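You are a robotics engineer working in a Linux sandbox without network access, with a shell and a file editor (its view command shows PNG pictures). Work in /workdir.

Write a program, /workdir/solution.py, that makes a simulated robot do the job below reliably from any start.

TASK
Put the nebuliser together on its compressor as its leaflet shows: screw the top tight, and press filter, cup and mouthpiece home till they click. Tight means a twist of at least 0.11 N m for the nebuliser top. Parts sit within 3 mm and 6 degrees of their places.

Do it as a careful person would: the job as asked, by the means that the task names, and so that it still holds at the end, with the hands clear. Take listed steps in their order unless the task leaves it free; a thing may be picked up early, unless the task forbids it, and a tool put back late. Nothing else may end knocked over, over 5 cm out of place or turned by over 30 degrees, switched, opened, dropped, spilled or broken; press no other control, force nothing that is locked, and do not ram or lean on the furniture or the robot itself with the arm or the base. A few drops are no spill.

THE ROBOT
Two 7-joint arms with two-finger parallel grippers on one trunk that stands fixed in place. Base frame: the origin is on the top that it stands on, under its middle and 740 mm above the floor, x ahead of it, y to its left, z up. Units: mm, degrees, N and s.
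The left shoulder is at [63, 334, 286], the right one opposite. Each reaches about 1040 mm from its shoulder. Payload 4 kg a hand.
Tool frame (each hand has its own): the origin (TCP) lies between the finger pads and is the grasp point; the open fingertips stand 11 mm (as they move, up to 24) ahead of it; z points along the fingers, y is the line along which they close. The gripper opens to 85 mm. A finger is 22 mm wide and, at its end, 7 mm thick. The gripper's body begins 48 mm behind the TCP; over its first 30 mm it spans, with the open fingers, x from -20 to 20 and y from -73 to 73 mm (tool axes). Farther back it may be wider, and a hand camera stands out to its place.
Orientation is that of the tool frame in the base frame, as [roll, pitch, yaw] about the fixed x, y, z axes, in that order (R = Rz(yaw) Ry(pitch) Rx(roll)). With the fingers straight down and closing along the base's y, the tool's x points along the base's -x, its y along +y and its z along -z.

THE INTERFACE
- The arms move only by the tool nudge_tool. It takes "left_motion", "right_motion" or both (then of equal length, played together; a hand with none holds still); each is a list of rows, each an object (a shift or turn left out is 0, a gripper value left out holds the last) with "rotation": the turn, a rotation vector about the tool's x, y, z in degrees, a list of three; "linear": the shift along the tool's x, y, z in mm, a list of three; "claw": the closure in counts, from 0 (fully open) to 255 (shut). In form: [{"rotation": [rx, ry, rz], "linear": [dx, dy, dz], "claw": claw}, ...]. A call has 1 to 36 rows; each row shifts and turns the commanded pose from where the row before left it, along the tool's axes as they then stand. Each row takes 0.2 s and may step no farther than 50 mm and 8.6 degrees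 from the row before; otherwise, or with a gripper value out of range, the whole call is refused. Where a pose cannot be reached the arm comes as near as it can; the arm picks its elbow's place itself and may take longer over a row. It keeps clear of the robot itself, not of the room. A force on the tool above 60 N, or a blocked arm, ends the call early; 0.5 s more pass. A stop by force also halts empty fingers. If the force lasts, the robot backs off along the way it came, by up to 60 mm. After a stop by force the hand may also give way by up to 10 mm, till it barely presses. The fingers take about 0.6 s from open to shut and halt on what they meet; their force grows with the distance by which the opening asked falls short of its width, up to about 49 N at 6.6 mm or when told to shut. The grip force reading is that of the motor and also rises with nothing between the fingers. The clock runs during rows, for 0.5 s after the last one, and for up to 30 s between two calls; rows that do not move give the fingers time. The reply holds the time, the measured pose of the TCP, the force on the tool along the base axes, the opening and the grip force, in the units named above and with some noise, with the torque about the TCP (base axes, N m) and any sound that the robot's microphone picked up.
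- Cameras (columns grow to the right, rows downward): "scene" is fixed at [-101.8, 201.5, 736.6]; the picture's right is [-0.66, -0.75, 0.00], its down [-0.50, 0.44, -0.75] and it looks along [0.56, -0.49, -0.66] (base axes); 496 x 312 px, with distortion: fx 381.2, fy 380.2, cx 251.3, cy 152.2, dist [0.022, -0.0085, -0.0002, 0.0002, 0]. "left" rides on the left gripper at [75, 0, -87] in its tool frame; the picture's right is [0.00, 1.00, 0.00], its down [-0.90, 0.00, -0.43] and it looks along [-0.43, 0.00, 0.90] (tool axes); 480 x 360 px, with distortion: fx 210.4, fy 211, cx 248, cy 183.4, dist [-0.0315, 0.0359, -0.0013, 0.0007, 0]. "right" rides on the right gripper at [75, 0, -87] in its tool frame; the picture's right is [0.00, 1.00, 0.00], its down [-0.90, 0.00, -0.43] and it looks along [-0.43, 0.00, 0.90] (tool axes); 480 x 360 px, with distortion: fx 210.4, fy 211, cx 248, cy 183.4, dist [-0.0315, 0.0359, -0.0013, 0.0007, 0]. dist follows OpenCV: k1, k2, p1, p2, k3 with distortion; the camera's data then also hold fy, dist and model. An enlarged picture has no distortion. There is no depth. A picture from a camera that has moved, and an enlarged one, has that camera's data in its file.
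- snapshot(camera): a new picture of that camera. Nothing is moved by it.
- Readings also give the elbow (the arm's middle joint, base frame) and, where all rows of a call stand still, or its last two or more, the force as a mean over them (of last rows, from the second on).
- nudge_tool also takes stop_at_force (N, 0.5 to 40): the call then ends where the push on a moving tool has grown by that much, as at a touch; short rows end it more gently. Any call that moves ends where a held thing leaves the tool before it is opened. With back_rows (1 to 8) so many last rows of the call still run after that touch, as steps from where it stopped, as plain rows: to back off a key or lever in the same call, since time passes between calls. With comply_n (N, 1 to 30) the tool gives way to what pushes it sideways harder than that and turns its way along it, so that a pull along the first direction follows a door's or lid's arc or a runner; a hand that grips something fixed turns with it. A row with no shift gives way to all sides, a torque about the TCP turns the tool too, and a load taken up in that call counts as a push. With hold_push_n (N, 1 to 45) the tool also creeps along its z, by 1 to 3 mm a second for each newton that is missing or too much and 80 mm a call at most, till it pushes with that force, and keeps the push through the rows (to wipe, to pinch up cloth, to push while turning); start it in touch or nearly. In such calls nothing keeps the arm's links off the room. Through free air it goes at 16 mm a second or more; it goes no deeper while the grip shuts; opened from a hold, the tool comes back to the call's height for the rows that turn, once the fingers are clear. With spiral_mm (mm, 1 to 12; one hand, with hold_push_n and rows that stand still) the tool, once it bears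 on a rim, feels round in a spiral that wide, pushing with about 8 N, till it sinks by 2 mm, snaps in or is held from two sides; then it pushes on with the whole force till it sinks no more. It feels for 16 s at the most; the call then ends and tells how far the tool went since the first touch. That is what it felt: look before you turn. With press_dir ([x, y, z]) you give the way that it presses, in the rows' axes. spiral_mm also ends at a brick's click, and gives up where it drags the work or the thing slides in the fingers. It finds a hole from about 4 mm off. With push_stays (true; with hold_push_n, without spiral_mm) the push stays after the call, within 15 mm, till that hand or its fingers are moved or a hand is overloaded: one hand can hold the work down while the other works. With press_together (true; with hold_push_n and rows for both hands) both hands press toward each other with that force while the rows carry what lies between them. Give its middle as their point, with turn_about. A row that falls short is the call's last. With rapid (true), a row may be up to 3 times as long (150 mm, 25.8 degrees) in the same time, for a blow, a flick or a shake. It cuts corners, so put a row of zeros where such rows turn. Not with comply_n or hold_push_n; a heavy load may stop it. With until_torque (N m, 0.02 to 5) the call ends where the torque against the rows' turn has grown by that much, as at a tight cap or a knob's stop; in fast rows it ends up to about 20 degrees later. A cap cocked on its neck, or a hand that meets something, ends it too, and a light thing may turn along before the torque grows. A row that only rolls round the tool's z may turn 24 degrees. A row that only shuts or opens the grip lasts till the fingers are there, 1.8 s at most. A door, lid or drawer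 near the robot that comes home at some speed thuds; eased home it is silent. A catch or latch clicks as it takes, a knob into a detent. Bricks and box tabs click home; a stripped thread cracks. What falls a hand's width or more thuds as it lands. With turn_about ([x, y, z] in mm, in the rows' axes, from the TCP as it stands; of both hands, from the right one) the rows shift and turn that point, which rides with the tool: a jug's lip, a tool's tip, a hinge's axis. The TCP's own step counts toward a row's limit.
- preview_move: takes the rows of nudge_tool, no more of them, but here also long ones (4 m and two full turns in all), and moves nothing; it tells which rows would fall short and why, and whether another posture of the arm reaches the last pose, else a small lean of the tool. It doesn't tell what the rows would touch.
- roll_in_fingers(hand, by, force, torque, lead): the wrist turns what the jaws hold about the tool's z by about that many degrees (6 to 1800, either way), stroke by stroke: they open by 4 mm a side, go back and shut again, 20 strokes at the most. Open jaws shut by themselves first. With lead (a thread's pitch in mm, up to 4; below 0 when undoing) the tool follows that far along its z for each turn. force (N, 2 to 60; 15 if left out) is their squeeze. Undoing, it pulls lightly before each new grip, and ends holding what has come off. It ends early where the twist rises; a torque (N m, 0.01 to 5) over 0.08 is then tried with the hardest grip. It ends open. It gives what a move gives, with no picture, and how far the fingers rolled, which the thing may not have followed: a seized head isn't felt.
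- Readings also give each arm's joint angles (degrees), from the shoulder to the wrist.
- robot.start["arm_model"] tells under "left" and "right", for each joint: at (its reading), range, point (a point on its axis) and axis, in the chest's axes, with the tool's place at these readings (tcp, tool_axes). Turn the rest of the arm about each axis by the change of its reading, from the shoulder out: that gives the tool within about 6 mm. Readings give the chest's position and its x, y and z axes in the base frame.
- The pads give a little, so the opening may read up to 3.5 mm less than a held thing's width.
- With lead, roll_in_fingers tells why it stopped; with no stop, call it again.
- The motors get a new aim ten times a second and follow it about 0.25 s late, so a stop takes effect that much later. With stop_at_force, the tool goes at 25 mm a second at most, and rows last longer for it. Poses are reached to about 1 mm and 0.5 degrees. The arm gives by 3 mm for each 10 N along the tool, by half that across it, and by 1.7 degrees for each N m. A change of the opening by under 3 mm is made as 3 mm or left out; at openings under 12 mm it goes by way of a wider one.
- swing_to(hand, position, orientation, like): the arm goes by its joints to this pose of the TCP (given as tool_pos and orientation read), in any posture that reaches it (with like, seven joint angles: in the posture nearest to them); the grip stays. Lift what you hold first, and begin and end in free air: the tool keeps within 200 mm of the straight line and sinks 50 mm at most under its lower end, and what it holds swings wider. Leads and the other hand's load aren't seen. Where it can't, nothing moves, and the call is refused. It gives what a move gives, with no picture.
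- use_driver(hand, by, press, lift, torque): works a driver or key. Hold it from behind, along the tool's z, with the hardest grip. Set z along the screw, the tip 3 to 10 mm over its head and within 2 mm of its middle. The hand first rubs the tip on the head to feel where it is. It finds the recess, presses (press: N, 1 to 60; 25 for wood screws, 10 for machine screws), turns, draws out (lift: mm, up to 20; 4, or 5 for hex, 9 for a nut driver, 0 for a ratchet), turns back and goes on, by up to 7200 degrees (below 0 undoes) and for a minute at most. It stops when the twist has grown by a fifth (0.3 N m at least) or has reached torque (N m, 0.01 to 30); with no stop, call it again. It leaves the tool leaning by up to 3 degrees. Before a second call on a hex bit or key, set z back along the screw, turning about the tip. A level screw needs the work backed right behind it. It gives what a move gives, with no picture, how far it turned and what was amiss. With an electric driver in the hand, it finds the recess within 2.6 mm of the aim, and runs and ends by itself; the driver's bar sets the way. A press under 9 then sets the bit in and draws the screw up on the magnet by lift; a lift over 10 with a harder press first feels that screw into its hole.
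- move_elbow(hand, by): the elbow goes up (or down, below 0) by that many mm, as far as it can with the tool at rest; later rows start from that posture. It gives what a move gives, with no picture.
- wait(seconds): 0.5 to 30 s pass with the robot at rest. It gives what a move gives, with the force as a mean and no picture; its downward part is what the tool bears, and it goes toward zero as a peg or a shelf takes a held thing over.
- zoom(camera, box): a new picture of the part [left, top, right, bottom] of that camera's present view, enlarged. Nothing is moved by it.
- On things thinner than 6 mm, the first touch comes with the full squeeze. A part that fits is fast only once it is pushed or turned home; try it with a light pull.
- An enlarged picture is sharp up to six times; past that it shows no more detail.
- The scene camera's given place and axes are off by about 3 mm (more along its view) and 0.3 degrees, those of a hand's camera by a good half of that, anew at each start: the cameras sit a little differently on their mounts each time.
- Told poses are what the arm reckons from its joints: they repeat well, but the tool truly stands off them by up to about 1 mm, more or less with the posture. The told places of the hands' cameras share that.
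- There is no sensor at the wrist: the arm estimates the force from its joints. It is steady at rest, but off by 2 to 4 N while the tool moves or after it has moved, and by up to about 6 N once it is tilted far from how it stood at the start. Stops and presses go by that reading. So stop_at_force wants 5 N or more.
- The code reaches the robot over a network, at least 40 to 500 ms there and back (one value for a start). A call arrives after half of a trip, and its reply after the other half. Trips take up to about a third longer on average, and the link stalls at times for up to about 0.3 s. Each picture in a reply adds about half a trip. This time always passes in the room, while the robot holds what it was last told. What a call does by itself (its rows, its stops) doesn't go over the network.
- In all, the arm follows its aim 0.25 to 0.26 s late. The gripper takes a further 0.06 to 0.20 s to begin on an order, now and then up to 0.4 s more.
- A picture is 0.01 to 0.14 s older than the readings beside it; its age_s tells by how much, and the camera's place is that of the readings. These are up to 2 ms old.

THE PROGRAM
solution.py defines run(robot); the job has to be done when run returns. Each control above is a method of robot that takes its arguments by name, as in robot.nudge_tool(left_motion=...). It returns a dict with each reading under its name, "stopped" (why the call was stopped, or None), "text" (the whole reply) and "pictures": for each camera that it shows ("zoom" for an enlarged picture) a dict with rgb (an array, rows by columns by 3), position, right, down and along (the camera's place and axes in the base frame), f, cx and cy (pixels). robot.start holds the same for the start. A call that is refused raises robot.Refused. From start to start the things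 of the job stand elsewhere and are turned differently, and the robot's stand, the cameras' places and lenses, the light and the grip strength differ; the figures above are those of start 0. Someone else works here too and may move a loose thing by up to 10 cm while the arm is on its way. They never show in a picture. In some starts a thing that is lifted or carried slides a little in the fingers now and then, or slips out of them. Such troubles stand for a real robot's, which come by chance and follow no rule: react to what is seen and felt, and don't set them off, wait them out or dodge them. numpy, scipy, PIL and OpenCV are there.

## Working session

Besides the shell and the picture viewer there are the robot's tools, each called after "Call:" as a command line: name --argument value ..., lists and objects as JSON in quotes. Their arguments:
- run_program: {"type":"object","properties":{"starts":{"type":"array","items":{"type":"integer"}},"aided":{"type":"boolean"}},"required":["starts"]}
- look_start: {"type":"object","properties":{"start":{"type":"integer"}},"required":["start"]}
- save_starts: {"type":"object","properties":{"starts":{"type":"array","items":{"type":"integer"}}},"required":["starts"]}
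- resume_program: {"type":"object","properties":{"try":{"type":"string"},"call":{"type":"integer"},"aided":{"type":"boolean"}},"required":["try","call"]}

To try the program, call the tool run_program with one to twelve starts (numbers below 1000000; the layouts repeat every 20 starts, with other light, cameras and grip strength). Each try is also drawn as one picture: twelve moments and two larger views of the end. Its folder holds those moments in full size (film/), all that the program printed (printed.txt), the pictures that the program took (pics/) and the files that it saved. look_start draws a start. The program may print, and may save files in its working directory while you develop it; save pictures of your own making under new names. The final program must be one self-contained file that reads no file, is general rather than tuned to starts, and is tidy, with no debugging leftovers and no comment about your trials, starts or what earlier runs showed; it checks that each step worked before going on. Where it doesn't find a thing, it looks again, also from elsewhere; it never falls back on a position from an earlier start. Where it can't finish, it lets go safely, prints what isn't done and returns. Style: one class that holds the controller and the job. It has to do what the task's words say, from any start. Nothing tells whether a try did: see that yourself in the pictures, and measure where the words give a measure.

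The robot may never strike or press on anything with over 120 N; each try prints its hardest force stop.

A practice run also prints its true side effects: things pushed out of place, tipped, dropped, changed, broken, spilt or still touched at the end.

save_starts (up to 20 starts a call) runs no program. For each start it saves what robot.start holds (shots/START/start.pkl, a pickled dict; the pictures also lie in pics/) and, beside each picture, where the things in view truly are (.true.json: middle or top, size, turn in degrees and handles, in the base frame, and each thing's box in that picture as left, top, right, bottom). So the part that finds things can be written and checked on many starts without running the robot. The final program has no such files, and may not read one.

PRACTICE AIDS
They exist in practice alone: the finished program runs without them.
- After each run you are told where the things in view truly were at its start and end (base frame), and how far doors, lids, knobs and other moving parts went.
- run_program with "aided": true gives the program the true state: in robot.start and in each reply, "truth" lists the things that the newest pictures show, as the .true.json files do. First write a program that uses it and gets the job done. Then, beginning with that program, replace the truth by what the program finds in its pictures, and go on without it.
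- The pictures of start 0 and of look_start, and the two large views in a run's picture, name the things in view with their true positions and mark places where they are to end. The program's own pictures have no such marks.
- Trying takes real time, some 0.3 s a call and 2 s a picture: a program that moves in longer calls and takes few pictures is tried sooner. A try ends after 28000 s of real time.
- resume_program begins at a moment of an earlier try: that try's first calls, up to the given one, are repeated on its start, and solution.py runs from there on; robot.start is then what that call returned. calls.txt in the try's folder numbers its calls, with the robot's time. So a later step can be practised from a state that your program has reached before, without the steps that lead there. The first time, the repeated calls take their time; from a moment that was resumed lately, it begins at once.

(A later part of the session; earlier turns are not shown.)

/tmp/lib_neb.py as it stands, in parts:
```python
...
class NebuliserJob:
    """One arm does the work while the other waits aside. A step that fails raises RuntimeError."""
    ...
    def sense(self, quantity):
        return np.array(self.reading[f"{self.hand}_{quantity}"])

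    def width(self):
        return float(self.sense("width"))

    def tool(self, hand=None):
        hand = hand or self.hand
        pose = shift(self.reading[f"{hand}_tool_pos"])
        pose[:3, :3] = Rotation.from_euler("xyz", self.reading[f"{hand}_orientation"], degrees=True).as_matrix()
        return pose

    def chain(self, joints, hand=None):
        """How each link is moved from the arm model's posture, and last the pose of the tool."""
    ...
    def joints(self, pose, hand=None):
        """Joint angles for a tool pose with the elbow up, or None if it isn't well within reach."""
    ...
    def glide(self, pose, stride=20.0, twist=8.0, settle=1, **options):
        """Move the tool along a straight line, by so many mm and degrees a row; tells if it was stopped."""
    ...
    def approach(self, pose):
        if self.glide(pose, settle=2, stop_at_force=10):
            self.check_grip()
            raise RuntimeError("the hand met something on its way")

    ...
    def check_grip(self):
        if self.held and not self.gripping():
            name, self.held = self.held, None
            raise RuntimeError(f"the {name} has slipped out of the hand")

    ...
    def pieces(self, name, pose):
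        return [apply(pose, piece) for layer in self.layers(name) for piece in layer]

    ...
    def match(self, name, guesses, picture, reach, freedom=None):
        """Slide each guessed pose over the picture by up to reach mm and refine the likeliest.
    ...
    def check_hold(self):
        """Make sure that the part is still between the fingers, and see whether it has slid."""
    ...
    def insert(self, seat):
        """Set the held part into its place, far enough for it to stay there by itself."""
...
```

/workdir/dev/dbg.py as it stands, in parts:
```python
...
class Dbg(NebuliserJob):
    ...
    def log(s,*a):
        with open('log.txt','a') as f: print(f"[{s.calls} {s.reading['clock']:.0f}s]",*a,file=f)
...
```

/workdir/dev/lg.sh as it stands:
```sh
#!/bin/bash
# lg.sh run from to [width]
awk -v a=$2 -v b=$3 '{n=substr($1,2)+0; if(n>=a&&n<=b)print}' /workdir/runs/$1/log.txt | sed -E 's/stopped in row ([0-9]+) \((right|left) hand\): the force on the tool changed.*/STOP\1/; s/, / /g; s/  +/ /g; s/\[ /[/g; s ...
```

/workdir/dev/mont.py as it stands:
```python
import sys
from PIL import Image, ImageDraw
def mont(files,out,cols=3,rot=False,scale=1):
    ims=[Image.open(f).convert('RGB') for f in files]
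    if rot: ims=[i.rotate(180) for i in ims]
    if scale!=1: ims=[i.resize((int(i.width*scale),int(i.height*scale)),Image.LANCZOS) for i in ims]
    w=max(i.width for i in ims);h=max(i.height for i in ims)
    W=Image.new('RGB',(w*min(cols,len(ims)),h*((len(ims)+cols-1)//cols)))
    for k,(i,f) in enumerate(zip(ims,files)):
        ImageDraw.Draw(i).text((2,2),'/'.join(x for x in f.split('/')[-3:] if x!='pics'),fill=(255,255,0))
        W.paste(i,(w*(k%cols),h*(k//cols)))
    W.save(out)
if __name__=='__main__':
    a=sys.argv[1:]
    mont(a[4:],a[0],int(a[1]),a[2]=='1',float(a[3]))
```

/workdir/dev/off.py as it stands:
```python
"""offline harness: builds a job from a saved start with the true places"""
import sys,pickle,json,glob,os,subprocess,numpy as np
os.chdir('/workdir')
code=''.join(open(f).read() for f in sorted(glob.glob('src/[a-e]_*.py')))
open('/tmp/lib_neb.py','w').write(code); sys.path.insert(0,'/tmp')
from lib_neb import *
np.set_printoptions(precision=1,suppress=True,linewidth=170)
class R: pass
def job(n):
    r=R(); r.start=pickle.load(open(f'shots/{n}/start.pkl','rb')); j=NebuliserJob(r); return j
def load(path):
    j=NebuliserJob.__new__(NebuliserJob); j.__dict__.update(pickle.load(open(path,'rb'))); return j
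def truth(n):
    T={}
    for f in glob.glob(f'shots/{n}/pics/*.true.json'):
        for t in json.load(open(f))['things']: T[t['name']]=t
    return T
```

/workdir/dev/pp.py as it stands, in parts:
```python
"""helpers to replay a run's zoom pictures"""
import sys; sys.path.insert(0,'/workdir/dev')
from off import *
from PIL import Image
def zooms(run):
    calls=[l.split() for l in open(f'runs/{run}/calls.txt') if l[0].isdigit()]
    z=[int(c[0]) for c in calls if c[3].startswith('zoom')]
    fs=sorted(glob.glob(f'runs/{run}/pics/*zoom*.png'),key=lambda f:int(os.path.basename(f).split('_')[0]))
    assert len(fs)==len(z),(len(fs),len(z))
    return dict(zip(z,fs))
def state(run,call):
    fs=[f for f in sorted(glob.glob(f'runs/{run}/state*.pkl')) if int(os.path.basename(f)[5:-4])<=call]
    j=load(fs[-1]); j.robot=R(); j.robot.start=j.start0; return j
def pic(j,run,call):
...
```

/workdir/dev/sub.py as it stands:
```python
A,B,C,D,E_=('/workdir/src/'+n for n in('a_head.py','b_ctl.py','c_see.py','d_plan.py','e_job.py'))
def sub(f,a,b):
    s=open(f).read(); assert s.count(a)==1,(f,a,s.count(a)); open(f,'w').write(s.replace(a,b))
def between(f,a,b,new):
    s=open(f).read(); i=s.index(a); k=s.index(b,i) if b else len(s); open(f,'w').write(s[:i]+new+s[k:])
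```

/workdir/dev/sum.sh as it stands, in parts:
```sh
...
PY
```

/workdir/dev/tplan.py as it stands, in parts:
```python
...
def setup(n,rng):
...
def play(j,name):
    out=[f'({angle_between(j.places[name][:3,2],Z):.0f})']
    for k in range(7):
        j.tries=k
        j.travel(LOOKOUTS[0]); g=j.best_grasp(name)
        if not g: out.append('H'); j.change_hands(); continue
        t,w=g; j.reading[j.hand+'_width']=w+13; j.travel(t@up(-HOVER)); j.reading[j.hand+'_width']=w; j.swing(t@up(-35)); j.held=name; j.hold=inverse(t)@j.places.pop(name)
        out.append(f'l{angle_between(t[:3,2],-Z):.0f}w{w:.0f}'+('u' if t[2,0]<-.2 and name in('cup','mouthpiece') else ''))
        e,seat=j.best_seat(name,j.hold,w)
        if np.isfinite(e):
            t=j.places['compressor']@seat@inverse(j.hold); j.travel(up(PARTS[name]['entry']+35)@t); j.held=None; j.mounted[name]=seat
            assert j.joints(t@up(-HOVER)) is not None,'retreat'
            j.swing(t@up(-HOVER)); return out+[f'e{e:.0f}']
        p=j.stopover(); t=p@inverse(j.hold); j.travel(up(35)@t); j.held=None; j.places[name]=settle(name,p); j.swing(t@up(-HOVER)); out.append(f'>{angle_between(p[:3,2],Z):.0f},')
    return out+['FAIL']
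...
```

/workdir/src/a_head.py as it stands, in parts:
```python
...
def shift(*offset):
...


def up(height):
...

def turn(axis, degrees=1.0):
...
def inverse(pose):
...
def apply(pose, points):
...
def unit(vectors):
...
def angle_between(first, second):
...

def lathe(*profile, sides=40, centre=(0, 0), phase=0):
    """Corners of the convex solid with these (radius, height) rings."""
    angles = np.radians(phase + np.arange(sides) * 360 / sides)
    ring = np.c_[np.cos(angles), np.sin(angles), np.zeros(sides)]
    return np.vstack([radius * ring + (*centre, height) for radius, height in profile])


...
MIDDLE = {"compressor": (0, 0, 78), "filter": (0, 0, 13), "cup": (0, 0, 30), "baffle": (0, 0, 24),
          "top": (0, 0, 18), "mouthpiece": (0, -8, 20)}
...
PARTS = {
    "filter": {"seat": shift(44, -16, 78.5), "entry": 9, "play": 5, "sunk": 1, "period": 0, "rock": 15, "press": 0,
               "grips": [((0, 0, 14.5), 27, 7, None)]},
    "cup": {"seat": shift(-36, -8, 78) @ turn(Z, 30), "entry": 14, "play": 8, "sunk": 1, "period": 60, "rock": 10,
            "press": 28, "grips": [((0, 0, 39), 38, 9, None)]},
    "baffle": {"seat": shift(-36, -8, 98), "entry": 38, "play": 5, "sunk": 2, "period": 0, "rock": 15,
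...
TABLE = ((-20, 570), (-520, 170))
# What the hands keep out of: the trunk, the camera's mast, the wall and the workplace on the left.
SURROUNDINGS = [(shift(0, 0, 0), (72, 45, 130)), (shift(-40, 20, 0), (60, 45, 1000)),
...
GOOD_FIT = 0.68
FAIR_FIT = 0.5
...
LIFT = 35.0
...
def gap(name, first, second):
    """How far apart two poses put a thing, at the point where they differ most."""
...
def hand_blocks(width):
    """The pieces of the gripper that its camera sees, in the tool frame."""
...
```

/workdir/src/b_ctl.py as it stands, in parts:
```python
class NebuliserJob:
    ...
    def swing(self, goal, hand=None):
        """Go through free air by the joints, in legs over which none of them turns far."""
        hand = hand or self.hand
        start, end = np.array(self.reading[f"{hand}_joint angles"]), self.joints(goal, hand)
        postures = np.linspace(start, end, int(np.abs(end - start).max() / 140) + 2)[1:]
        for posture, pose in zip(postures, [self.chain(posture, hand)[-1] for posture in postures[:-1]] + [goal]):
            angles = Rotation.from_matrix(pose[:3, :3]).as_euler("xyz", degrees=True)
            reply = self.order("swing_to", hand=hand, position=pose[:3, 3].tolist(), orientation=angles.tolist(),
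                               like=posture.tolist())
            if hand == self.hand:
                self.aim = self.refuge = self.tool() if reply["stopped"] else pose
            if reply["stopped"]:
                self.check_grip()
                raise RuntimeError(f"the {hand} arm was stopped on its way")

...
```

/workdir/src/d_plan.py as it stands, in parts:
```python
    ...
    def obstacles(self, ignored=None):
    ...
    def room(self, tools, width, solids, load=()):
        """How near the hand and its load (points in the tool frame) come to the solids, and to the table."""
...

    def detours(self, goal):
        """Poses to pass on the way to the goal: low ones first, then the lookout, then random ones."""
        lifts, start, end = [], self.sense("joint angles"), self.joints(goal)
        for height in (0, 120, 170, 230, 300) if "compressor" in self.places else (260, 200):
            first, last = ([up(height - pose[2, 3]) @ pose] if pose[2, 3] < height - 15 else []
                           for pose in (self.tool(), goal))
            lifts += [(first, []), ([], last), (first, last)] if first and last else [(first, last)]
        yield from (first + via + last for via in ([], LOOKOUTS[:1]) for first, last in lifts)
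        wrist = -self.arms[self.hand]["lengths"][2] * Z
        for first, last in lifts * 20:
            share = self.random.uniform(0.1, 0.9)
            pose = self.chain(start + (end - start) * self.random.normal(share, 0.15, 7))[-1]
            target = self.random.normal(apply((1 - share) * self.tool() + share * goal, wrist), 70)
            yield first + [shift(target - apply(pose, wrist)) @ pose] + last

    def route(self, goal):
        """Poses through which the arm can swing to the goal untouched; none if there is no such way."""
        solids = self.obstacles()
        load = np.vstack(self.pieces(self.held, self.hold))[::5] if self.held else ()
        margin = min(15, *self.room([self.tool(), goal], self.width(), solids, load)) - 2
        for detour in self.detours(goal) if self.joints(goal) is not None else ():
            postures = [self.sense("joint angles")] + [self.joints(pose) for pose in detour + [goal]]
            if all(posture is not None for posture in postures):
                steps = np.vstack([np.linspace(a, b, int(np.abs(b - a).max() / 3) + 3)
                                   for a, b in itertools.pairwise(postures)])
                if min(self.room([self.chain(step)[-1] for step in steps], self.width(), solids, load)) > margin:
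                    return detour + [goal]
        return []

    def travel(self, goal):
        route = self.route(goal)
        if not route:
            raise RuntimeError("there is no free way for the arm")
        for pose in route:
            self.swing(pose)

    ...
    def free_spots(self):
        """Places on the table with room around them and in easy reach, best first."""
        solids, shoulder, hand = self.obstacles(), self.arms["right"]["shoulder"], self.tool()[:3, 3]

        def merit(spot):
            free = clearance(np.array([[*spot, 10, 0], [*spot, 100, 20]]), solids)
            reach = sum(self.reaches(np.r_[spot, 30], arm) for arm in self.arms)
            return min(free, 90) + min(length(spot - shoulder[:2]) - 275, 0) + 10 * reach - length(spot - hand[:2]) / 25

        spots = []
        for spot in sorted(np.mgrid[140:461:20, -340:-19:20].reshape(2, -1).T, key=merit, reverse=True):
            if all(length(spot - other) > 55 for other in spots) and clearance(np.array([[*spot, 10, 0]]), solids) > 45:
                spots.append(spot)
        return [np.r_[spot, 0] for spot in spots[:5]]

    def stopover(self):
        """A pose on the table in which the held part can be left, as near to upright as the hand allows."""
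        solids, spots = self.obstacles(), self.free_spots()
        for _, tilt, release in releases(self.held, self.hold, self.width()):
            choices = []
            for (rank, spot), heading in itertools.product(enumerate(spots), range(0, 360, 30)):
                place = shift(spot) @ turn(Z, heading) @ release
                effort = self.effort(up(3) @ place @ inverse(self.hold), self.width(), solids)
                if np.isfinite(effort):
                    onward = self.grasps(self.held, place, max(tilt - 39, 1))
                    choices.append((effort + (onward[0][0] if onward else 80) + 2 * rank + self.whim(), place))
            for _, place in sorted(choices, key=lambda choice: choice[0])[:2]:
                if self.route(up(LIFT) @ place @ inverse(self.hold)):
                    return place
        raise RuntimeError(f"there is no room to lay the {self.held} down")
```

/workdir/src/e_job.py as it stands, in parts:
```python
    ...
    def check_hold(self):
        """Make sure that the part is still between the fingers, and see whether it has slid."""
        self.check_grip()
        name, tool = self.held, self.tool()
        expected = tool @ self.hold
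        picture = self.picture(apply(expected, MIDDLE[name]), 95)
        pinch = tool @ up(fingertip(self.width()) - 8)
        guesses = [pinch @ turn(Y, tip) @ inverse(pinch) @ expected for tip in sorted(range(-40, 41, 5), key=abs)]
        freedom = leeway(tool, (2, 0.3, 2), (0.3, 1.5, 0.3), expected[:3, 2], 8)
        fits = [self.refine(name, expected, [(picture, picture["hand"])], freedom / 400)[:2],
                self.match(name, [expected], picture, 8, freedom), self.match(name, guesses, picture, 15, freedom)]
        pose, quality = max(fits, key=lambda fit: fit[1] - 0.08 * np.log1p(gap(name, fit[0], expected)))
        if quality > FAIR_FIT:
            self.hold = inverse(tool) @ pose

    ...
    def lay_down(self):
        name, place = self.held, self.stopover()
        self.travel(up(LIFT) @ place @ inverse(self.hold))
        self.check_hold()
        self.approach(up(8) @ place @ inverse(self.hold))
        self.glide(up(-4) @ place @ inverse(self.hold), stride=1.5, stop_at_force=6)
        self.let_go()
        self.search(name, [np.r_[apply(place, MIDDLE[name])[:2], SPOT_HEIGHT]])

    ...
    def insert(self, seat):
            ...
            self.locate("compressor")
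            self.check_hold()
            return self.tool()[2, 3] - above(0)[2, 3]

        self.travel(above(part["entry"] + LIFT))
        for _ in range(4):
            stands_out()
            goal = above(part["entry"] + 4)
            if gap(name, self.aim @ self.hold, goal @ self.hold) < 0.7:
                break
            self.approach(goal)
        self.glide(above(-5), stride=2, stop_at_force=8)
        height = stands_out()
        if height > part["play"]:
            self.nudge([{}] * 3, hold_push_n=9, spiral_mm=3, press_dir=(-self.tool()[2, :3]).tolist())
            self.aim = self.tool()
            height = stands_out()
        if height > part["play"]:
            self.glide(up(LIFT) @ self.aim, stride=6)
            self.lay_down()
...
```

```bash
cd /workdir; dev/lg.sh 028_start1 266 278 170; echo; dev/lg.sh 028_start11 105 129 170 | grep -vE "conf (top|comp|mout|baff)"; echo; dev/lg.sh 028_start12 120 128 130; echo; dev/lg.sh 028_start7 115 121 130
```

```text
[266] nudge stop [238.3 -107.4 60.9] [176.1 10.0 -3.6] F [0.4 1.0 1.2] Tz 0.05 w 69.6 0.0 
[267] FIT conf mout q0.81 [0.1 -0.2 0. ] [0. -0. -0.] err [0.1 0.2 0.5] tilt 90/90
[268] nudge stop [231.8 -109.5 26.7] [176.1 10.0 -3.6] F [1.2 0.4 1.4] Tz 0.13 w 69.6 0.0 
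[269] FIT conf mout q0.78 [-0.2 0.1 -0.1] [0.1 0. -0. ] err [-0.1 0.3 0.5] tilt 90/90
[270] nudge [231.9 -109.4 26.9] [176.1 10.0 -3.6] F [1.1 0.2 1.8] Tz 0.13 w 56.3 37.5 
[271] FIT conf mout q0.77 [-0. 0.1 0. ] [0.3 0. -0. ] err [-0.1 0.4 0.5] tilt 90/90
[272] nudge stop [231.8 -109.4 62.1] [176.1 10.0 -3.6] F [0.0 0.5 -0.8] Tz -0.18 w 56.3 38.3 
[273] FIT hold mout q0.81 [-1.2 -0.7 -1.2] [0. -1.5 0. ] err [-1.4 -0.3 -0.5] tilt 92/90
[273] >> lay_down
[273] >> stopover
[273] -> [428. -345. 4.] tilt 15 cpu 0.6
[274] swing [231.9 -109.3 300.6] [176.0 10.1 -3.7] F [1.3 0.4 -0.7] Tz -0.12 w 56.3 37.6 
[275] swing [318.2 -185.9 283.5] [-141.1 4.1 45.5] F [0.0 0.5 0.4] Tz 0.26 w 56.3 37.3 
[276] swing [414.1 -352.2 299.3] [-178.9 -66.6 89.3] F [0.0 0.6 1.3] Tz 0.31 w 56.3 37.8 
[277] swing [425.7 -358.9 232.5] [-178.3 -67.0 88.3] F [-0.1 0.2 -3.0] Tz 0.48 w 46.7 0.1 ['heard: thud thud' 'stopped (right hand): the held thing left the tool; the com
[277] !! the mouthpiece has slipped out of the hand
[277] >> back_off
[278] nudge [426.4 -359.0 233.1] [-178.8 -67.0 88.7] F [1.1 0.3 1.1] Tz 0.57 w 46.7 0.0 ['heard: thud thud thud thud']
[278] >> advance mouthpiece
[278] >> survey

[105] FIT conf cup q0.71 [-0.2 -0.3 0. ] [-0.2 -0.3 20.4] err [-0.2 -0.5 0.4] tilt 91/90
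[106] nudge stop [336.8 -291.9 66.8] [-180.0 21.0 -89.9] F [-0.4 -0.7 -0.6] Tz -0.04 w 37.2 38.8 
[107] FIT hold cup q0.79 [-0.5 0.8 -0.9] [0.1 0.1 1.8] err [-0.4 1.2 -0. ] tilt 91/90
[107] >> lay_down
[107] >> stopover
[107] -> [340. -300. 0.] tilt 0 cpu 0.4
[108] swing [354.9 -275.4 65.1] [-135.1 4.4 17.0] F [-1.0 0.5 -0.6] Tz -0.14 w 37.2 38.8 
[109] swing [346.9 -312.6 78.4] [178.9 -69.6 121.1] F [-1.1 0.1 1.5] Tz -0.16 w 37.2 37.4 
[110] FIT hold cup q0.20 [0. 0. 0.] [-0. 0. -0.] err [4.2 -3.4 24.5] tilt 0/7 yaw -0.2
[111] nudge stop [346.6 -312.2 69.7] [179.0 -69.9 121.1] F [-0.3 0.8 0.6] Tz 0.04 w 37.2 38.3 ['STOP2
[111] !! the hand met something on its way
[111] >> back_off
[112] nudge [347.0 -312.4 79.2] [178.9 -69.9 121.1] F [-1.2 0.3 0.6] Tz -0.15 w 37.2 38.1 
[112] >> advance cup
[112] >> survey
[113] swing [384.8 -274.6 169.4] [-144.9 -1.4 63.0] F [-1.6 0.7 -1.4] Tz -0.14 w 37.2 37.5 
[114] swing [399.6 -200.1 319.9] [-179.9 0.0 0.0] F [0.3 0.8 -2.1] Tz -0.02 w 36.8 37.2 
[117] >> lay_down
[117] >> stopover
[117] -> [360. -280. 0.] tilt 0 cpu 0.4
[118] swing [388.1 -256.7 175.8] [-143.5 -3.1 63.4] F [-0.6 0.7 -0.5] Tz 0.09 w 36.8 36.6 
[119] swing [366.7 -292.2 78.9] [179.3 -69.8 120.8] F [-0.7 -0.8 1.0] Tz -0.4 w 36.8 37.4 
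[120] FIT hold cup q0.19 [0. 0. 0.] [0. 0. 0.] err [3.9 -3.9 24. ] tilt 0/6 yaw -1.1
[121] nudge stop [366.6 -292.0 69.4] [179.5 -70.1 120.8] F [-0.9 -0.6 1.2] Tz -0.24 w 36.8 36.9 ['STOP2
[121] !! the hand met something on its way
[121] >> back_off
[122] nudge [366.9 -293.2 78.9] [178.3 -69.7 121.5] F [-0.4 0.0 1.0] Tz -0.24 w 36.8 37.3 
[122] >> advance cup
[122] >> survey
[123] swing [391.7 -259.3 170.3] [-145.1 -2.1 62.9] F [-0.7 0.6 -0.9] Tz -0.07 w 36.8 37.7 
[124] swing [399.9 -200.5 319.9] [-179.7 0.1 0.2] F [1.8 -0.3 -1.2] Tz 0.15 w 36.8 37.3 
[127] >> lay_down
[127] >> stopover
[127] -> [360. -280. 0.] tilt 0 cpu 0.4
[128] swing [400.2 -219.4 269.8] [-169.0 -0.7 21.1] F [0.5 1.3 0.1] Tz 0.02 w 29.6 0.1 ['heard: thud' 'stopped (right hand): the held thing left the tool; the commanded p
[128] !! the cup has slipped out of the hand
[128] >> back_off
[129] nudge [400.3 -219.0 270.2] [-169.0 -0.8 21.1] F [0.3 1.2 0.0] Tz 0.01 w 29.6 0.1 
[129] >> advance cup
[129] >> survey

[120] FIT hold cup q0.97 [0. -0. -0.] [-0. -0. -0.] err [-0.4 0.3 0.8] tilt 0/1 yaw -0.7
[121] nudge stop [346.5 -351.0 51.8] [-179.1 -69.3 119.3] F [-0.5 0.5 1.1] Tz -0.2 w 37.1 40.2 
[122] nudge stop [346.0 -351.6 44.1] [-179.4 -69.7 119.6] F [0.0 0.1 1.4] Tz -0.08 w 37.1 40.2 ['STOP10
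[123] nudge [346.0 -351.5 44.1] [-179.4 -69.7 119.6] F [-0.2 0.3 0.8] Tz -0.09 w 49.9 0.1 
[124] nudge [378.9 -408.1 68.7] [-179.4 -69.7 119.6] F [-0.8 1.4 -0.1] Tz -0.1 w 49.9 0.1 
[125] ID cup q0.84 [339.2 -339.7 29.9] tilt 0
[125] >> advance cup
[125] >> survey
[125] !! there is no free way for the arm
[125] >> back_off
[126] nudge [378.9 -407.9 68.7] [-179.4 -69.7 119.6] F [-0.8 1.5 -0.4] Tz -0.08 w 49.9 0.0 
[126] >> advance cup
[126] >> survey
[127] swing [379.6 -407.7 120.3] [-179.4 -69.6 119.6] F [-0.1 1.7 -1.5] Tz -0.09 w 49.9 0.0 
[128] swing [166.0 -436.3 65.0] [-126.1 -30.1 73.1] F [0.1 0.6 -0.2] Tz 0.03 w 49.9 0.1 

[115] FIT conf cup q0.88 [0.1 -0. 0. ] [-0. 0.1 -0.5] err [1.7 -2.1 0.2] tilt 90/90
[116] nudge [358.2 -29.6 32.2] [179.8 20.3 119.4] F [-0.8 -0.9 2.9] Tz 0.11 w 37.6 44.5 
[117] FIT conf cup q0.90 [-0.4 -0.3 -0.1] [-0. 0. -0.6] err [2.2 -1.4 0.1] tilt 90/90
[118] nudge stop [358.4 -29.3 67.4] [179.8 20.3 119.4] F [-0.4 -0.9 1.9] Tz -0.03 w 37.6 43.9 
[119] FIT hold cup q0.79 [0. -0. 0.1] [-0. -0. 0.] err [1.5 -2.2 0.4] tilt 90/90
[119] >> lay_down
[119] >> stopover
[119] -> [360. -320. 0.] tilt 0 cpu 1.5
[119] !! there is no free way for the arm
[119] >> back_off
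[120] nudge [344.6 -7.9 97.9] [179.8 20.3 119.4] F [-0.5 -1.6 2.0] Tz -0.27 w 37.6 44.0 
[120] >> advance cup
[120] >> survey
[121] swing [399.9 -200.1 320.6] [179.8 0.0 0.2] F [1.2 -0.4 1.5] Tz -0.17 w 37.6 44.5 
```

```bash
cd /workdir && python3 - <<'EOF'
import sys; sys.path.insert(0,'dev')
from sub import *
between(D,'    def detours','    def route','''    def detours(self, goal):
        """Lists of poses to pass on the way to the goal, the lowest first, so that nothing can fall far."""
        def lifts(pose):
            raised = shift(pose[:2, 3], max(height, pose[2, 3]))
            upright = turn(unit(np.cross(Z, pose[:3, 2])), angle_between(pose[:3, 2], -Z))
            poses = [raised @ tilt @ shift(-pose[:3, 3]) @ pose for tilt in (np.eye(4), upright)]
            return [[]] + [poses[:1]] * int(height > pose[2, 3] + 15) + [poses[1:]] * int(pose[2, 2] > -0.96)

        random, start, end = np.random.default_rng(self.tries), self.sense("joint angles"), self.joints(goal)
        for height in (0, 85, 120, 170, 230, 300) if "compressor" in self.places else (260, 200):
            ends = list(itertools.product(lifts(self.tool()), lifts(goal)))
            yield from sorted((first + last for first, last in ends), key=len)
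            for index in random.integers(len(ends), size=40 if height > (0 if self.held else 190) else 0):
                (first, last), share = ends[index], random.uniform(0.2, 0.8)
                pose = self.chain(start + (end - start) * random.normal(share, 0.15, 7))[-1]
                spot = np.clip(random.normal(((1 - share) * self.tool() + share * goal)[:2, 3], 80), *WORKSPACE)
                pose = shift(np.r_[spot, height] - pose[:3, 3]) @ pose
                yield first + (lifts(pose)[-(index % 2)] or [pose]) + last

''')
sub(A,'# What the hands keep out of','WORKSPACE = ((140, -340), (460, -20))\n# What the hands keep out of')
sub(D,'''        spots = []
        for spot in sorted(np.mgrid[140:461:20, -340:-19:20].reshape(2, -1).T, key=merit, reverse=True):
''','''        spots, grid = [], itertools.product(*np.linspace(*WORKSPACE, 17).T)
        for spot in sorted(map(np.array, grid), key=merit, reverse=True):
''')
sub(D,'''            for _, place in sorted(choices, key=lambda choice: choice[0])[:2]:
                if self.route(up(LIFT) @ place @ inverse(self.hold)):
                    return place
''','''            routes = [(cost, place, self.route(up(LIFT) @ place @ inverse(self.hold)))
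                      for cost, place in sorted(choices, key=lambda choice: choice[0])[:3]]
            choices = [(cost + max(pose[2, 3] for pose in route) / 10, place) for cost, place, route in routes if route]
            if choices:
                return min(choices, key=lambda choice: choice[0])[1]
''')
sub(B,'max() / 140) + 2','max() / 75) + 2')
sub(E_,'''        self.approach(up(8) @ place @ inverse(self.hold))
        self.glide(up(-4) @ place @ inverse(self.hold), stride=1.5, stop_at_force=6)
''','''        if not self.glide(up(8) @ place @ inverse(self.hold), settle=2, stop_at_force=10):
            self.glide(up(-4) @ place @ inverse(self.hold), stride=1.5, stop_at_force=6)
        self.check_grip()
''')
sub('/workdir/dev/tplan.py',"j.travel(up(35)@t); j.held=None;","r=j.route(up(35)@t); out.append(f'^{max(q[2,3] for q in r):.0f}'); j.travel(up(35)@t); j.held=None; j.reading[j.hand+'_width']=w+13;")
EOF
python3 dev/mont.py view/a.png 3 0 1 runs/028_start11/m107_cup* runs/028_start11/m110_cup* runs/028_start11/m120_cup*
grep -hE "FIT hold" runs/02[5678]*/log.txt | python3 -c "
import sys,re,numpy as np
for l in sys.stdin:
    v=[np.array(x.split(),float) for x in re.findall(r'\[([-\d. ]+)\]',l)]
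    if len(v)>2 and (np.linalg.norm(v[0])>3 or np.linalg.norm(v[2])>4): print(re.sub(' +',' ',l)[:130].strip())
"
(timeout 500 python3 dev/tplan.py 0 $(seq 0 9) > /tmp/a0.txt 2>&1 & sleep 2; timeout 500 python3 dev/tplan.py 0 $(seq 10 19) > /tmp/a1.txt 2>&1; wait); cat /tmp/a0.txt /tmp/a1.txt | sed -E 's/f:[^ ]* //; s/ b:\(0\)l[0-9]+w12e[0-9]+//; s/ t:\(0\)l[0-9]+w45e[0-9]+//'
```

```text
[483 674s] FIT hold mout q0.56 [-1.5 -0.6 -1.2] [ 6.5 -0.5 -1.4] err [-3.2 3. 0.3] tilt 176/180
[485 676s] FIT hold mout q0.57 [-0.9 -1.8 -1. ] [ 0.7 -0.1 3.3] err [-4.7 1.5 -1.2] tilt 171/173
[135 172s] FIT hold cup q0.88 [3.5 6.2 0.2] [ 8.5 -7.1 2.8] err [-0.4 -1.6 0.1] tilt 101/102
[107 144s] FIT hold cup q0.92 [-0.8 3.2 -2.7] [-4.3 -3.8 -1.9] err [-0.1 3. -3. ] tilt 6/3 yaw -3.9
[110 160s] FIT hold cup q0.91 [-4.8 9.4 -4. ] [-21.2 1.4 0.4] err [-3.7 10. -2.5] tilt 22/4 yaw -6.0
[219 299s] FIT hold top q0.86 [1.7 0.8 4.3] [-4.1 1.3 0. ] err [ 0.4 -0.3 -0.8] tilt 4/2
[419 571s] FIT hold mout q0.70 [0. 0. 0.1] [-0. 0. -0.1] err [ 5.3 -0.6 0.2] tilt 180/180
[421 574s] FIT hold mout q0.71 [-0. 0. -0.1] [ 0. -0. -0.2] err [ 4.8 1.1 -0. ] tilt 180/180
[113 170s] FIT hold cup q0.81 [-0.4 0.7 -3. ] [0.5 1.6 0.2] err [-1.1 0.3 -2.5] tilt 2/0 yaw 0.6
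[118 191s] FIT hold cup q0.97 [-1.8 1.7 -2.9] [-3.4 1.5 3.3] err [-1.6 1.7 -2.9] tilt 4/1 yaw -11.6
[177 304s] FIT hold cup q0.83 [-0.9 0.5 -3.1] [-0.2 1. -0.6] err [-0.8 -0.2 -2.2] tilt 1/1 yaw -1.0
[408 557s] FIT hold mout q0.91 [-2.4 -1.7 -3.2] [ 0. -11.1 -0.4] err [-2.4 -1. -3.3] tilt 11/1 yaw -0.4
[563 803s] FIT hold mout q0.79 [ 0.6 -1.7 -1.5] [ 0.3 -0.2 -0.2] err [-3.7 -1.3 -1.4] tilt 180/180
[566 813s] FIT hold mout q0.68 [-0.1 0.1 0.1] [-0. 0. 0.] err [ 0.2 2. -3.7] tilt 90/90
[344 469s] FIT hold mout q0.79 [-0.3 -0.6 -5.2] [9.3 2.2 1.1] err [-0.2 1. -0.4] tilt 10/9 yaw -0.6
[115 175s] FIT hold cup q0.75 [0.2 0.3 4.1] [-0.1 0.8 -0.5] err [0.5 0.4 1.1] tilt 1/0 yaw 1.6
[110 159s] FIT hold cup q0.20 [0. 0. 0.] [-0. 0. -0.] err [ 4.2 -3.4 24.5] tilt 0/7 yaw -0.2
[120 185s] FIT hold cup q0.19 [0. 0. 0.] [0. 0. 0.] err [ 3.9 -3.9 24. ] tilt 0/6 yaw -1.1
[369 554s] FIT hold mout q0.69 [-0.1 -0.4 3.7] [ 5.2 -1.5 -0.6] err [ 0.5 0.4 -0.4] tilt 6/5 yaw 0.4
[215 335s] FIT hold baff q0.51 [-4.7 -2.4 -0.8] [-28.7 7.6 -0.1] err [-1.7 -2.6 0.3] tilt 30/0
0 c:(90)l20w38u^79>0,l0w38e3 m:(90)l4w56^61>90,l20w56u^85>0,l0w28e9 12s
1 c:(90)l20w38u^170>90,l20w38u^79>0,l0w38e3 m:(90)l20w56u^170>0,l0w28e8 25s
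2 c:(90)l10w38^170>5,l0w38e3 m:(90)l4w56^61>90,l20w56u^85>0,l10w28e7 16s
3 c:(90)l25w38u^85>0,l0w38e3 m:(90)l30w56^85>8,l0w28e7 17s
4 c:(90)l20w38u^79>0,l0w38e3 m:(90)l20w56u^85>0,l0w28e8 16s
5 c:(90)l0w38^68>90,l20w38u^85>0,l0w38e3 m:(90)l34w36u^170>90,l20w56u^68>7,l0w28e7 20s
6 c:(90)l20w38u^85>0,l0w38e3 m:(90)l20w56u^62>90,l20w56u^85>0,l0w28e7 10s
7 c:(90)l25w38u^120>90,l20w38u^85>0,l0w38e3 m:(90)l6w36^63>90,l20w56u^85>0,l0w28e7 17s
8 c:(90)l18w38^79>5,l0w38e3 m:(90)l40w56u^68>0,l0w28e7 16s
9 c:(90)l45w38u^85>0,l0w38e3 m:(90)l11w56^61>90,l20w56u^85>0,l10w28e10 12s
10 c:(90)l10w38^85>5,l0w38e3 m:(90)l20w56u^85>0,l10w28e10 13s
11 c:(90)l20w38u^85>0,l0w38e3 m:(90)l30w56u^63>90,l20w56u^85>0,l0w28e7 18s
12 cup ERR RuntimeError('there is no free way for the arm') 4s
13 c:(90)l30w38u^85>90,l20w38u^79>0,l0w38e3 m:(90)l4w56^61>90,l20w56u^85>0,l10w28e7 19s
14 c:(90)l10w38^79>5,l0w38e3 m:(90)l20w56u^85>0,l10w28e8 16s
15 c:(90)l30w38u^66>90,l20w38u^85>5,l0w38e3 m:(90)l11w56^61>90,l20w56u^85>7,l10w28e11 28s
16 c:(90)l45w38u^84>0,l0w38e3 m:(90)l11w56^61>90,l20w56u^85>0,l0w28e7 15s
17 c:(90)l30w38u^81>0,l0w38e3 m:(90)l45w56u^85>0,l10w28e9 11s
18 c:(90)l0w38^85>90,l20w38u^85>5,l0w38e3 m:(90)l20w56u^68>7,l10w28e10 15s
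19 c:(90)l18w38^85>5,l0w38e4 m:(90)l4w56^61>90,l20w56u^66>0,l0w28e7 14s
```

View /workdir/view/a.png

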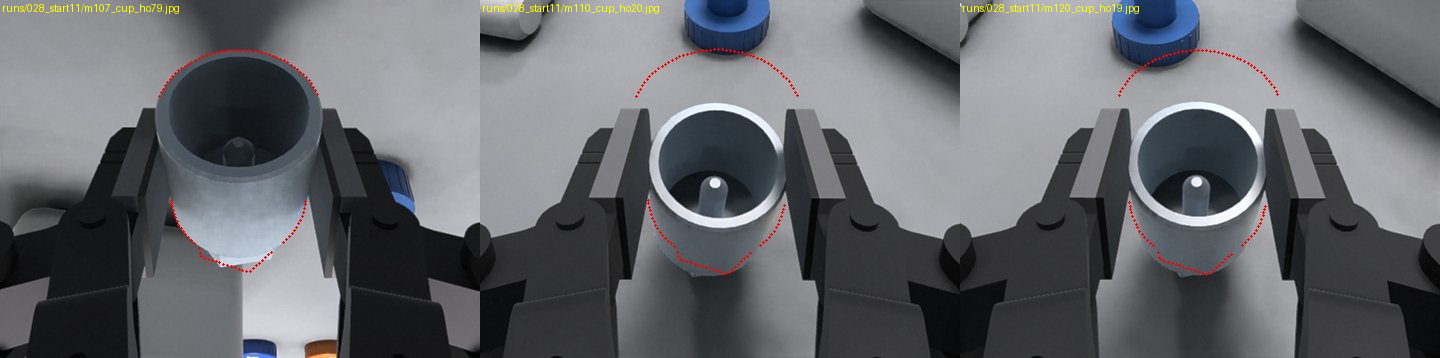

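```bash
cd /workdir && python3 - <<'EOF'
import sys; sys.path.insert(0,'dev')
from sub import *
sub(E_,'''        pose, quality = max(fits, key=lambda fit: fit[1] - 0.08 * np.log1p(gap(name, fit[0], expected)))
        if quality > FAIR_FIT:
''','''        if max(quality for _, quality in fits) < GOOD_FIT:
            fits += [self.match(name, [up(-sag) @ guess for guess in guesses[:7]], picture, 8, freedom)
                     for sag in (8, 16, 24)]
        pose, quality = max(fits, key=lambda fit: fit[1] - 0.08 * np.log1p(gap(name, fit[0], expected)))
        if quality > (FAIR_FIT if gap(name, pose, expected) < 8 else GOOD_FIT):
''')
EOF
cat > dev/t9.py <<'EOF'
import sys; sys.path.insert(0,'/workdir/dev')
from tplan import *
import collections
base=NebuliserJob.travel
def travel(j,goal):
    try: return base(j,goal)
    except RuntimeError:
        S=j.obstacles(); st=j.tool(); print(' held',j.held,'from',st[:3,3],j.sense('joint angles'),'wrist',apply(st,(0,0,-310)),'to',goal[:3,3],j.joints(goal))
        load=np.vstack(j.pieces(j.held,j.hold))[::5] if j.held else ()
        print('  ends',np.round(j.room([st,goal],j.width(),S,load)))
        for d in list(j.detours(goal))[:14]:
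            P=[j.sense('joint angles')]+[j.joints(p) for p in d+[goal]]
            if any(p is None for p in P): print('  unreach',[p[:3,2:].T.round(1).tolist() for p in d]); continue
            steps=np.vstack([np.linspace(a,b,30) for a,b in itertools.pairwise(P)]); T=[j.chain(s)[-1] for s in steps]
            c=[j.room(T,j.width(),[s],load)[0] for s in S]; i=np.argmin(c); print('  ',P[1],round(c[i]),inverse(S[i][0])[:3,3],'floor',round(j.room(T,j.width(),[],load)[1]))
        raise
NebuliserJob.travel=travel
for n in map(int,sys.argv[2:]):
    j=setup(n,np.random.default_rng(int(sys.argv[1])+n)); print(n)
    for name in PARTS:
        try: play(j,name)
        except RuntimeError: break
EOF
python3 dev/t9.py 0 12
```

```text
12
 held None from [ 379.3 -408.1   67.6] [-35.4  69.4  -0.   76.5 -23.5 101.2 166.2] wrist [ 524.9 -660.3  173.6] to [ 400. -200.  320.] [ 20.9   8.   -0.   95.4  -0.   76.6 -20.9]
  ends [29. 38.]
   [ 20.9   8.   -0.   95.4  -0.   76.6 -20.9] -75 [ 669. -770.  360.] floor 37
   [-13.7  27.2  -0.  127.1   0.   25.8 133.7] 12 [ 669. -770.  360.] floor 10
   [ 20.9   8.   -0.   95.4  -0.   76.6 -20.9] -75 [ 669. -770.  360.] floor 37
   [-35.4  67.4  -0.   77.3 -23.6 102.3 165.7] -72 [ 669. -770.  360.] floor 37
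   [-13.7  24.5  -0.  126.1   0.   29.3 133.7] 7 [ 669. -770.  360.] floor 23
   [ 20.9   8.   -0.   95.4  -0.   76.6 -20.9] -75 [ 669. -770.  360.] floor 37
   [-35.4  63.5  -0.   78.5 -23.9 104.8 164.6] -65 [ 669. -770.  360.] floor 37
   [-13.7  19.7  -0.  123.8   0.   36.5 133.7] -1 [ 669. -770.  360.] floor 37
   [ 20.9   8.   -0.   95.4  -0.   76.6 -20.9] -75 [ 669. -770.  360.] floor 37
   [-35.4  58.2  -0.   79.3 -24.5 109.  162.7] -57 [ 669. -770.  360.] floor 37
   [-13.7  13.7  -0.  119.5   0.   46.8 133.7] -10 [ 669. -770.  360.] floor 37
   [ 20.9   8.   -0.   95.4  -0.   76.6 -20.9] -75 [ 669. -770.  360.] floor 37
  unreach [[[-0.5, 0.8, -0.3], [379.3, -408.1, 230.0]]]
   [-13.7   8.2  -0.  113.    0.   58.8 133.7] -18 [ 669. -770.  360.] floor 37
```

```bash
cd /workdir && python3 - <<'EOF'
import sys; sys.path.insert(0,'dev')
from sub import *
between(D,'    def detours','    def route','''    def detours(self, goal):
        """Lists of poses to pass on the way to the goal, the lowest first, so that nothing can fall far."""
        random, start, end = np.random.default_rng(self.tries), self.sense("joint angles"), self.joints(goal)
        for height in (0, 85, 120, 170, 230, 300) if "compressor" in self.places else (260, 200):
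            ends = list(itertools.product(departures(self.tool(), height), departures(goal, height)))
            yield from sorted((first + last[::-1] for first, last in ends), key=len)
            for _ in range(40 if height > (0 if self.held else 190) else 0):
                (first, last), share = ends[random.integers(len(ends))], random.uniform(0.2, 0.8)
                pose = self.chain(start + (end - start) * random.normal(share, 0.15, 7))[-1]
                spot = random.normal(((1 - share) * self.tool() + share * goal)[:2, 3], 80)
                pose[:3, 3] = *np.clip(spot, *WORKSPACE), height
                yield first + [righted(pose, random.random())] + last[::-1]

''')
sub(D,'def route(self, goal):','def route(self, goal, margin=15):')
sub(D,'margin = min(15, *self.room','margin = min(margin, *self.room')
sub(D,'route = self.route(goal)\n','route = self.route(goal) or self.route(goal, margin=6)\n')
sub(A,'''def lathe(''','''def righted(tool, share):
    """The tool pose with this share of its lean taken out."""
    lean = unit(np.cross(Z, tool[:3, 2])) * angle_between(tool[:3, 2], -Z)
    return tool @ turn(lean @ tool[:3, :3], share)


def departures(tool, height):
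    """Ways to leave a pose for a journey at this height: at once, after rising, or after righting the hand."""
    rise = max(height - tool[2, 3], 0)
    ways = [[]]
    if rise > 15:
        ways.append([up(rise) @ tool])
    if angle_between(tool[:3, 2], -Z) > 16:
        ways.append([up(min(rise, 20)) @ righted(tool, 0.5), up(rise) @ righted(tool, 1)])
    return ways


def lathe(''')
EOF
python3 dev/tplan.py 0 12 1 > /tmp/a0.txt & sleep 2; python3 dev/tplan.py 1000 12 6; wait; cat /tmp/a0.txt
cat > dev/t11.py <<'EOF'
from pp import *
import re,time
for run,c in (('028_start11',110),('028_start11',120)):
    j=state(run,c); l=[l for l in open(f'runs/{run}/log.txt') if l.startswith(f'[{c-1} ')][0]
    j.reading['right_tool_pos'],j.reading['right_orientation']=[eval(x) for x in re.findall(r'\[[-\d., ]+\]',l)[:2]]
    p=pic(j,run,c); p['hand']=[apply(j.tool(),b) for b in hand_blocks(j.width())]; j.picture=lambda *a:p
    old=j.tool()@j.hold; t=time.time(); j.check_hold(); new=j.tool()@j.hold; print(apply(new,MIDDLE['cup'])-apply(old,MIDDLE['cup']),angle_between(new[:3,2],Z),time.time()-t)
EOF
cd dev; python3 t11.py
```

```text
12 f:(0)l20w27e9 c:(0)l30w38ue8 b:(98)l26w12^120>98,l28w12^89>0,l0w12e8 t:(112)Hl27w45^120>28,l10w45e6 m:(90)l20w28^69>15,l0w28e6 26s
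6 f:(0)l0w27e7 c:(0)l10w38e4 b:(98)l28w12^89>0,l0w12e8 t:(180)l45w45^68>90,l45w45^57>14,l0w45e6 m:(90)l16w36u^63>90,l20w56u^85>0,l0w28e7 15s
12 f:(0)l20w27e9 c:(90)l25w38^69>90,l20w38u^79>0,l0w38e3 b:(0)l0w12e8 t:(0)l10w22e5 m:(90)l11w56^85>15,l0w28e7 9s
1 f:(0)l0w27e7 c:(90)l20w38u^170>90,l20w38u^79>0,l0w38e3 b:(0)l20w12e13 t:(0)l20w45e8 m:(90)l20w56u^170>0,l0w28e8 24s
[0. 0. 0.] 0.337320803737651 0.23424077033996582
[ -3.1   3.9 -23.3] 7.924869135043141 0.2362980842590332
```

```bash
cd /workdir && python3 - <<'EOF'
import sys; sys.path.insert(0,'dev')
from sub import *
sub(E_,'''            if gap(name, self.aim @ self.hold, goal @ self.hold) < 0.7:
                break
            self.approach(goal)
''','''            if gap(name, self.aim @ self.hold, goal @ self.hold) < 0.7 or self.glide(goal, settle=2, stop_at_force=10):
                break
''')
EOF
dev/sum.sh 028 | cut -c1-170; for s in 027_start13 027_start17 028_start7; do grep nudge runs/$s/log.txt | tail -6 | sed -E 's/.*(nudge) +\[[^ ]* [^ ]* ([^]]*)\].*F (\[[^]]*\]).* w [^ ]* [^ ]*/\2 \3/' | tr '\n' ';'; echo; done; dev/lg.sh 028_start16 368 394 130 | grep -v "conf comp" | tail -19
```

```text
start1 f.81/1.5 c.93/2.0 b.78/1.7 t.91/4.5 t.92/-0.0 m.54/9.3 m.57/9.0 m.56/11.1 m.55/9.5 | spir 0 snaps 2 Tz 0.29 0.81 0.72 | minq 0.66 conf comp 0.68 conf comp | 1678s
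start7 f.79/1.8 c.97/2.1 b.95/2.8 t.92/5.1 t.92/0.7 m.88/6.1 | spir 0 snaps 3 Tz 0.43 0.73 0.69 | minq 0.63 conf comp 0.65 conf comp | 691s
start11 f.82/2.8 c.93/2.2 b.78/3.3 t.91/5.2 t.92/0.7 m.80/6.9 | spir 1 snaps 3 Tz 0.13 0.98 0.79 | minq 0.19 hold cup 0.20 hold cup | 593s
start12 f.77/1.4 c.92/1.2 b.74/1.1 t.92/4.8 t.91/0.1 m.92/5.2 | spir 0 snaps 3 Tz 0.15 0.79 0.62 | minq 0.66 hold filt 0.69 hold mout | 610s
start16 f.74/1.7 c.93/1.9 b.92/2.5 t.92/5.1 t.90/0.8 m.87/5.2 | spir 0 snaps 3 Tz 0.33 0.94 0.69 | minq 0.68 conf mout 0.71 conf filt | 545s
start18 f.74/1.7 c.97/1.5 b.92/2.6 t.92/4.5 t.90/0.4 m.92/4.7 | spir 0 snaps 3 Tz 0.32 0.95 1.12 | minq 0.68 hold filt 0.75 conf cup | 484s
start43 f.81/2.4 c.93/1.7 b.78/0.3 t.92/5.0 t.91/0.4 m.77/6.2 | spir 0 snaps 3 Tz 0.08 0.41 0.7 | minq 0.63 conf comp 0.64 conf comp | 510s
start48 f.78/2.2 c.95/1.4 b.75/0.1 t.92/4.7 t.91/0.3 m.84/5.7 | spir 0 snaps 3 Tz 0.39 0.68 0.98 | minq 0.64 conf mout 0.66 conf comp | 752s
217.2 [-0.7, 0.1, 6.7] ;216.6 [-2.3, -0.2, 12.6] ;215.8 [-0.8, 0.0, 15.2] ;212.2 [0.1, -0.5, 14.6] ['heard: snap'];217.6 [1.9, 0.6, 0.2] ;281.6 [1.1, 0.1, 0.1] ;
218.0 [-3.1, -0.5, 9.3] ;217.3 [-2.9, -1.6, 12.4] ;216.4 [-3.8, -2.7, 17.1] ;213.2 [-4.4, -3.0, 18.2] ['heard: snap'];218.4 [-2.9, -2.5, -0.3] ;281.9 [-1.2, -0.4, -1.1] ;
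216.8 [-2.3, -1.5, 19.8] ;216.0 [-2.0, -2.0, 25.5] ;215.3 [-1.2, -1.8, 29.6] ;211.5 [0.2, -1.3, 28.3] ['heard: snap'];216.3 [0.1, 0.2, 1.1] ;281.3 [0.8, 0.7, 2.0] ;
[375] FIT hold mout q0.76 [-0.2 -0.3 -0. ] [-0.1 -0.1 0.2] err [0.4 -0.6 0.2] tilt 0/1 yaw 0.1
[376] nudge [373.8 -164.7 191.5] [180.0 0.5 44.0] F [1.7 0.5 0.0] Tz 0.02 w 41.6 0.0 
[377] nudge [374.0 -164.4 261.6] [180.0 0.5 44.0] F [0.6 0.2 -0.7] Tz 0.03 w 41.6 0.0 
[377] >> press mouthpiece
[378] swing [373.3 -165.5 281.2] [-180.0 -0.1 27.8] F [0.4 1.8 -1.3] Tz -0.02 w 41.6 0.0 
[380] FIT insp mout q0.87 [0.1 -0.1 5.2] [0. -0. -0.3] err [0.1 -0.3 -0.2] tilt 0/1 yaw -0.3
[381] nudge [373.4 -165.5 280.9] [-180.0 -0.1 27.9] F [0.2 1.8 -1.3] Tz 0.0 w 0.0 28.3 
[382] nudge stop [372.9 -165.1 222.7] [-180.0 -0.1 27.9] F [1.5 1.4 0.2] Tz 0.03 w 0.0 28.6 
[384] nudge [373.0 -164.8 219.7] [-180.0 0.0 27.9] F [1.9 1.0 0.1] Tz 0.04 w 0.0 28.5 
[385] nudge [372.9 -165.1 216.4] [-180.0 0.0 27.9] F [1.7 1.0 -1.1] Tz -0.05 w 0.0 28.4 
[386] nudge [373.0 -165.0 216.4] [-180.0 0.0 27.9] F [0.7 0.2 5.1] Tz -0.07 w 0.0 27.1 
[387] nudge [373.1 -165.0 216.3] [-180.0 0.0 27.9] F [-0.9 -0.7 11.9] Tz -0.06 w 0.0 27.1 
[388] nudge [373.1 -165.5 215.9] [-179.9 -0.1 27.9] F [-2.0 -1.2 18.2] Tz -0.01 w 0.0 26.9 
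[389] nudge [372.8 -165.1 215.9] [-179.9 -0.3 27.9] F [-1.8 -0.4 22.8] Tz 0.03 w 0.0 26.2 
[390] nudge [373.0 -165.6 215.2] [-179.9 -0.5 27.9] F [-2.8 0.0 28.5] Tz -0.01 w 0.0 26.4 
[391] nudge [372.7 -165.6 210.9] [-179.9 -0.5 27.9] F [-2.7 0.8 25.6] Tz -0.04 w 0.0 26.7 ['heard: snap']
[392] nudge [372.9 -165.5 215.9] [-180.0 -0.1 27.9] F [0.4 -0.8 -2.1] Tz -0.07 w 0.0 28.5 
[393] nudge [372.6 -165.7 282.1] [-180.0 -0.1 27.9] F [1.1 0.7 -0.8] Tz -0.02 w 0.0 28.3 
[394] swing [400.3 -200.6 320.6] [179.8 -0.1 -0.2] F [-0.3 0.9 -2.7] Tz 0.0 w 0.0 28.4 
```

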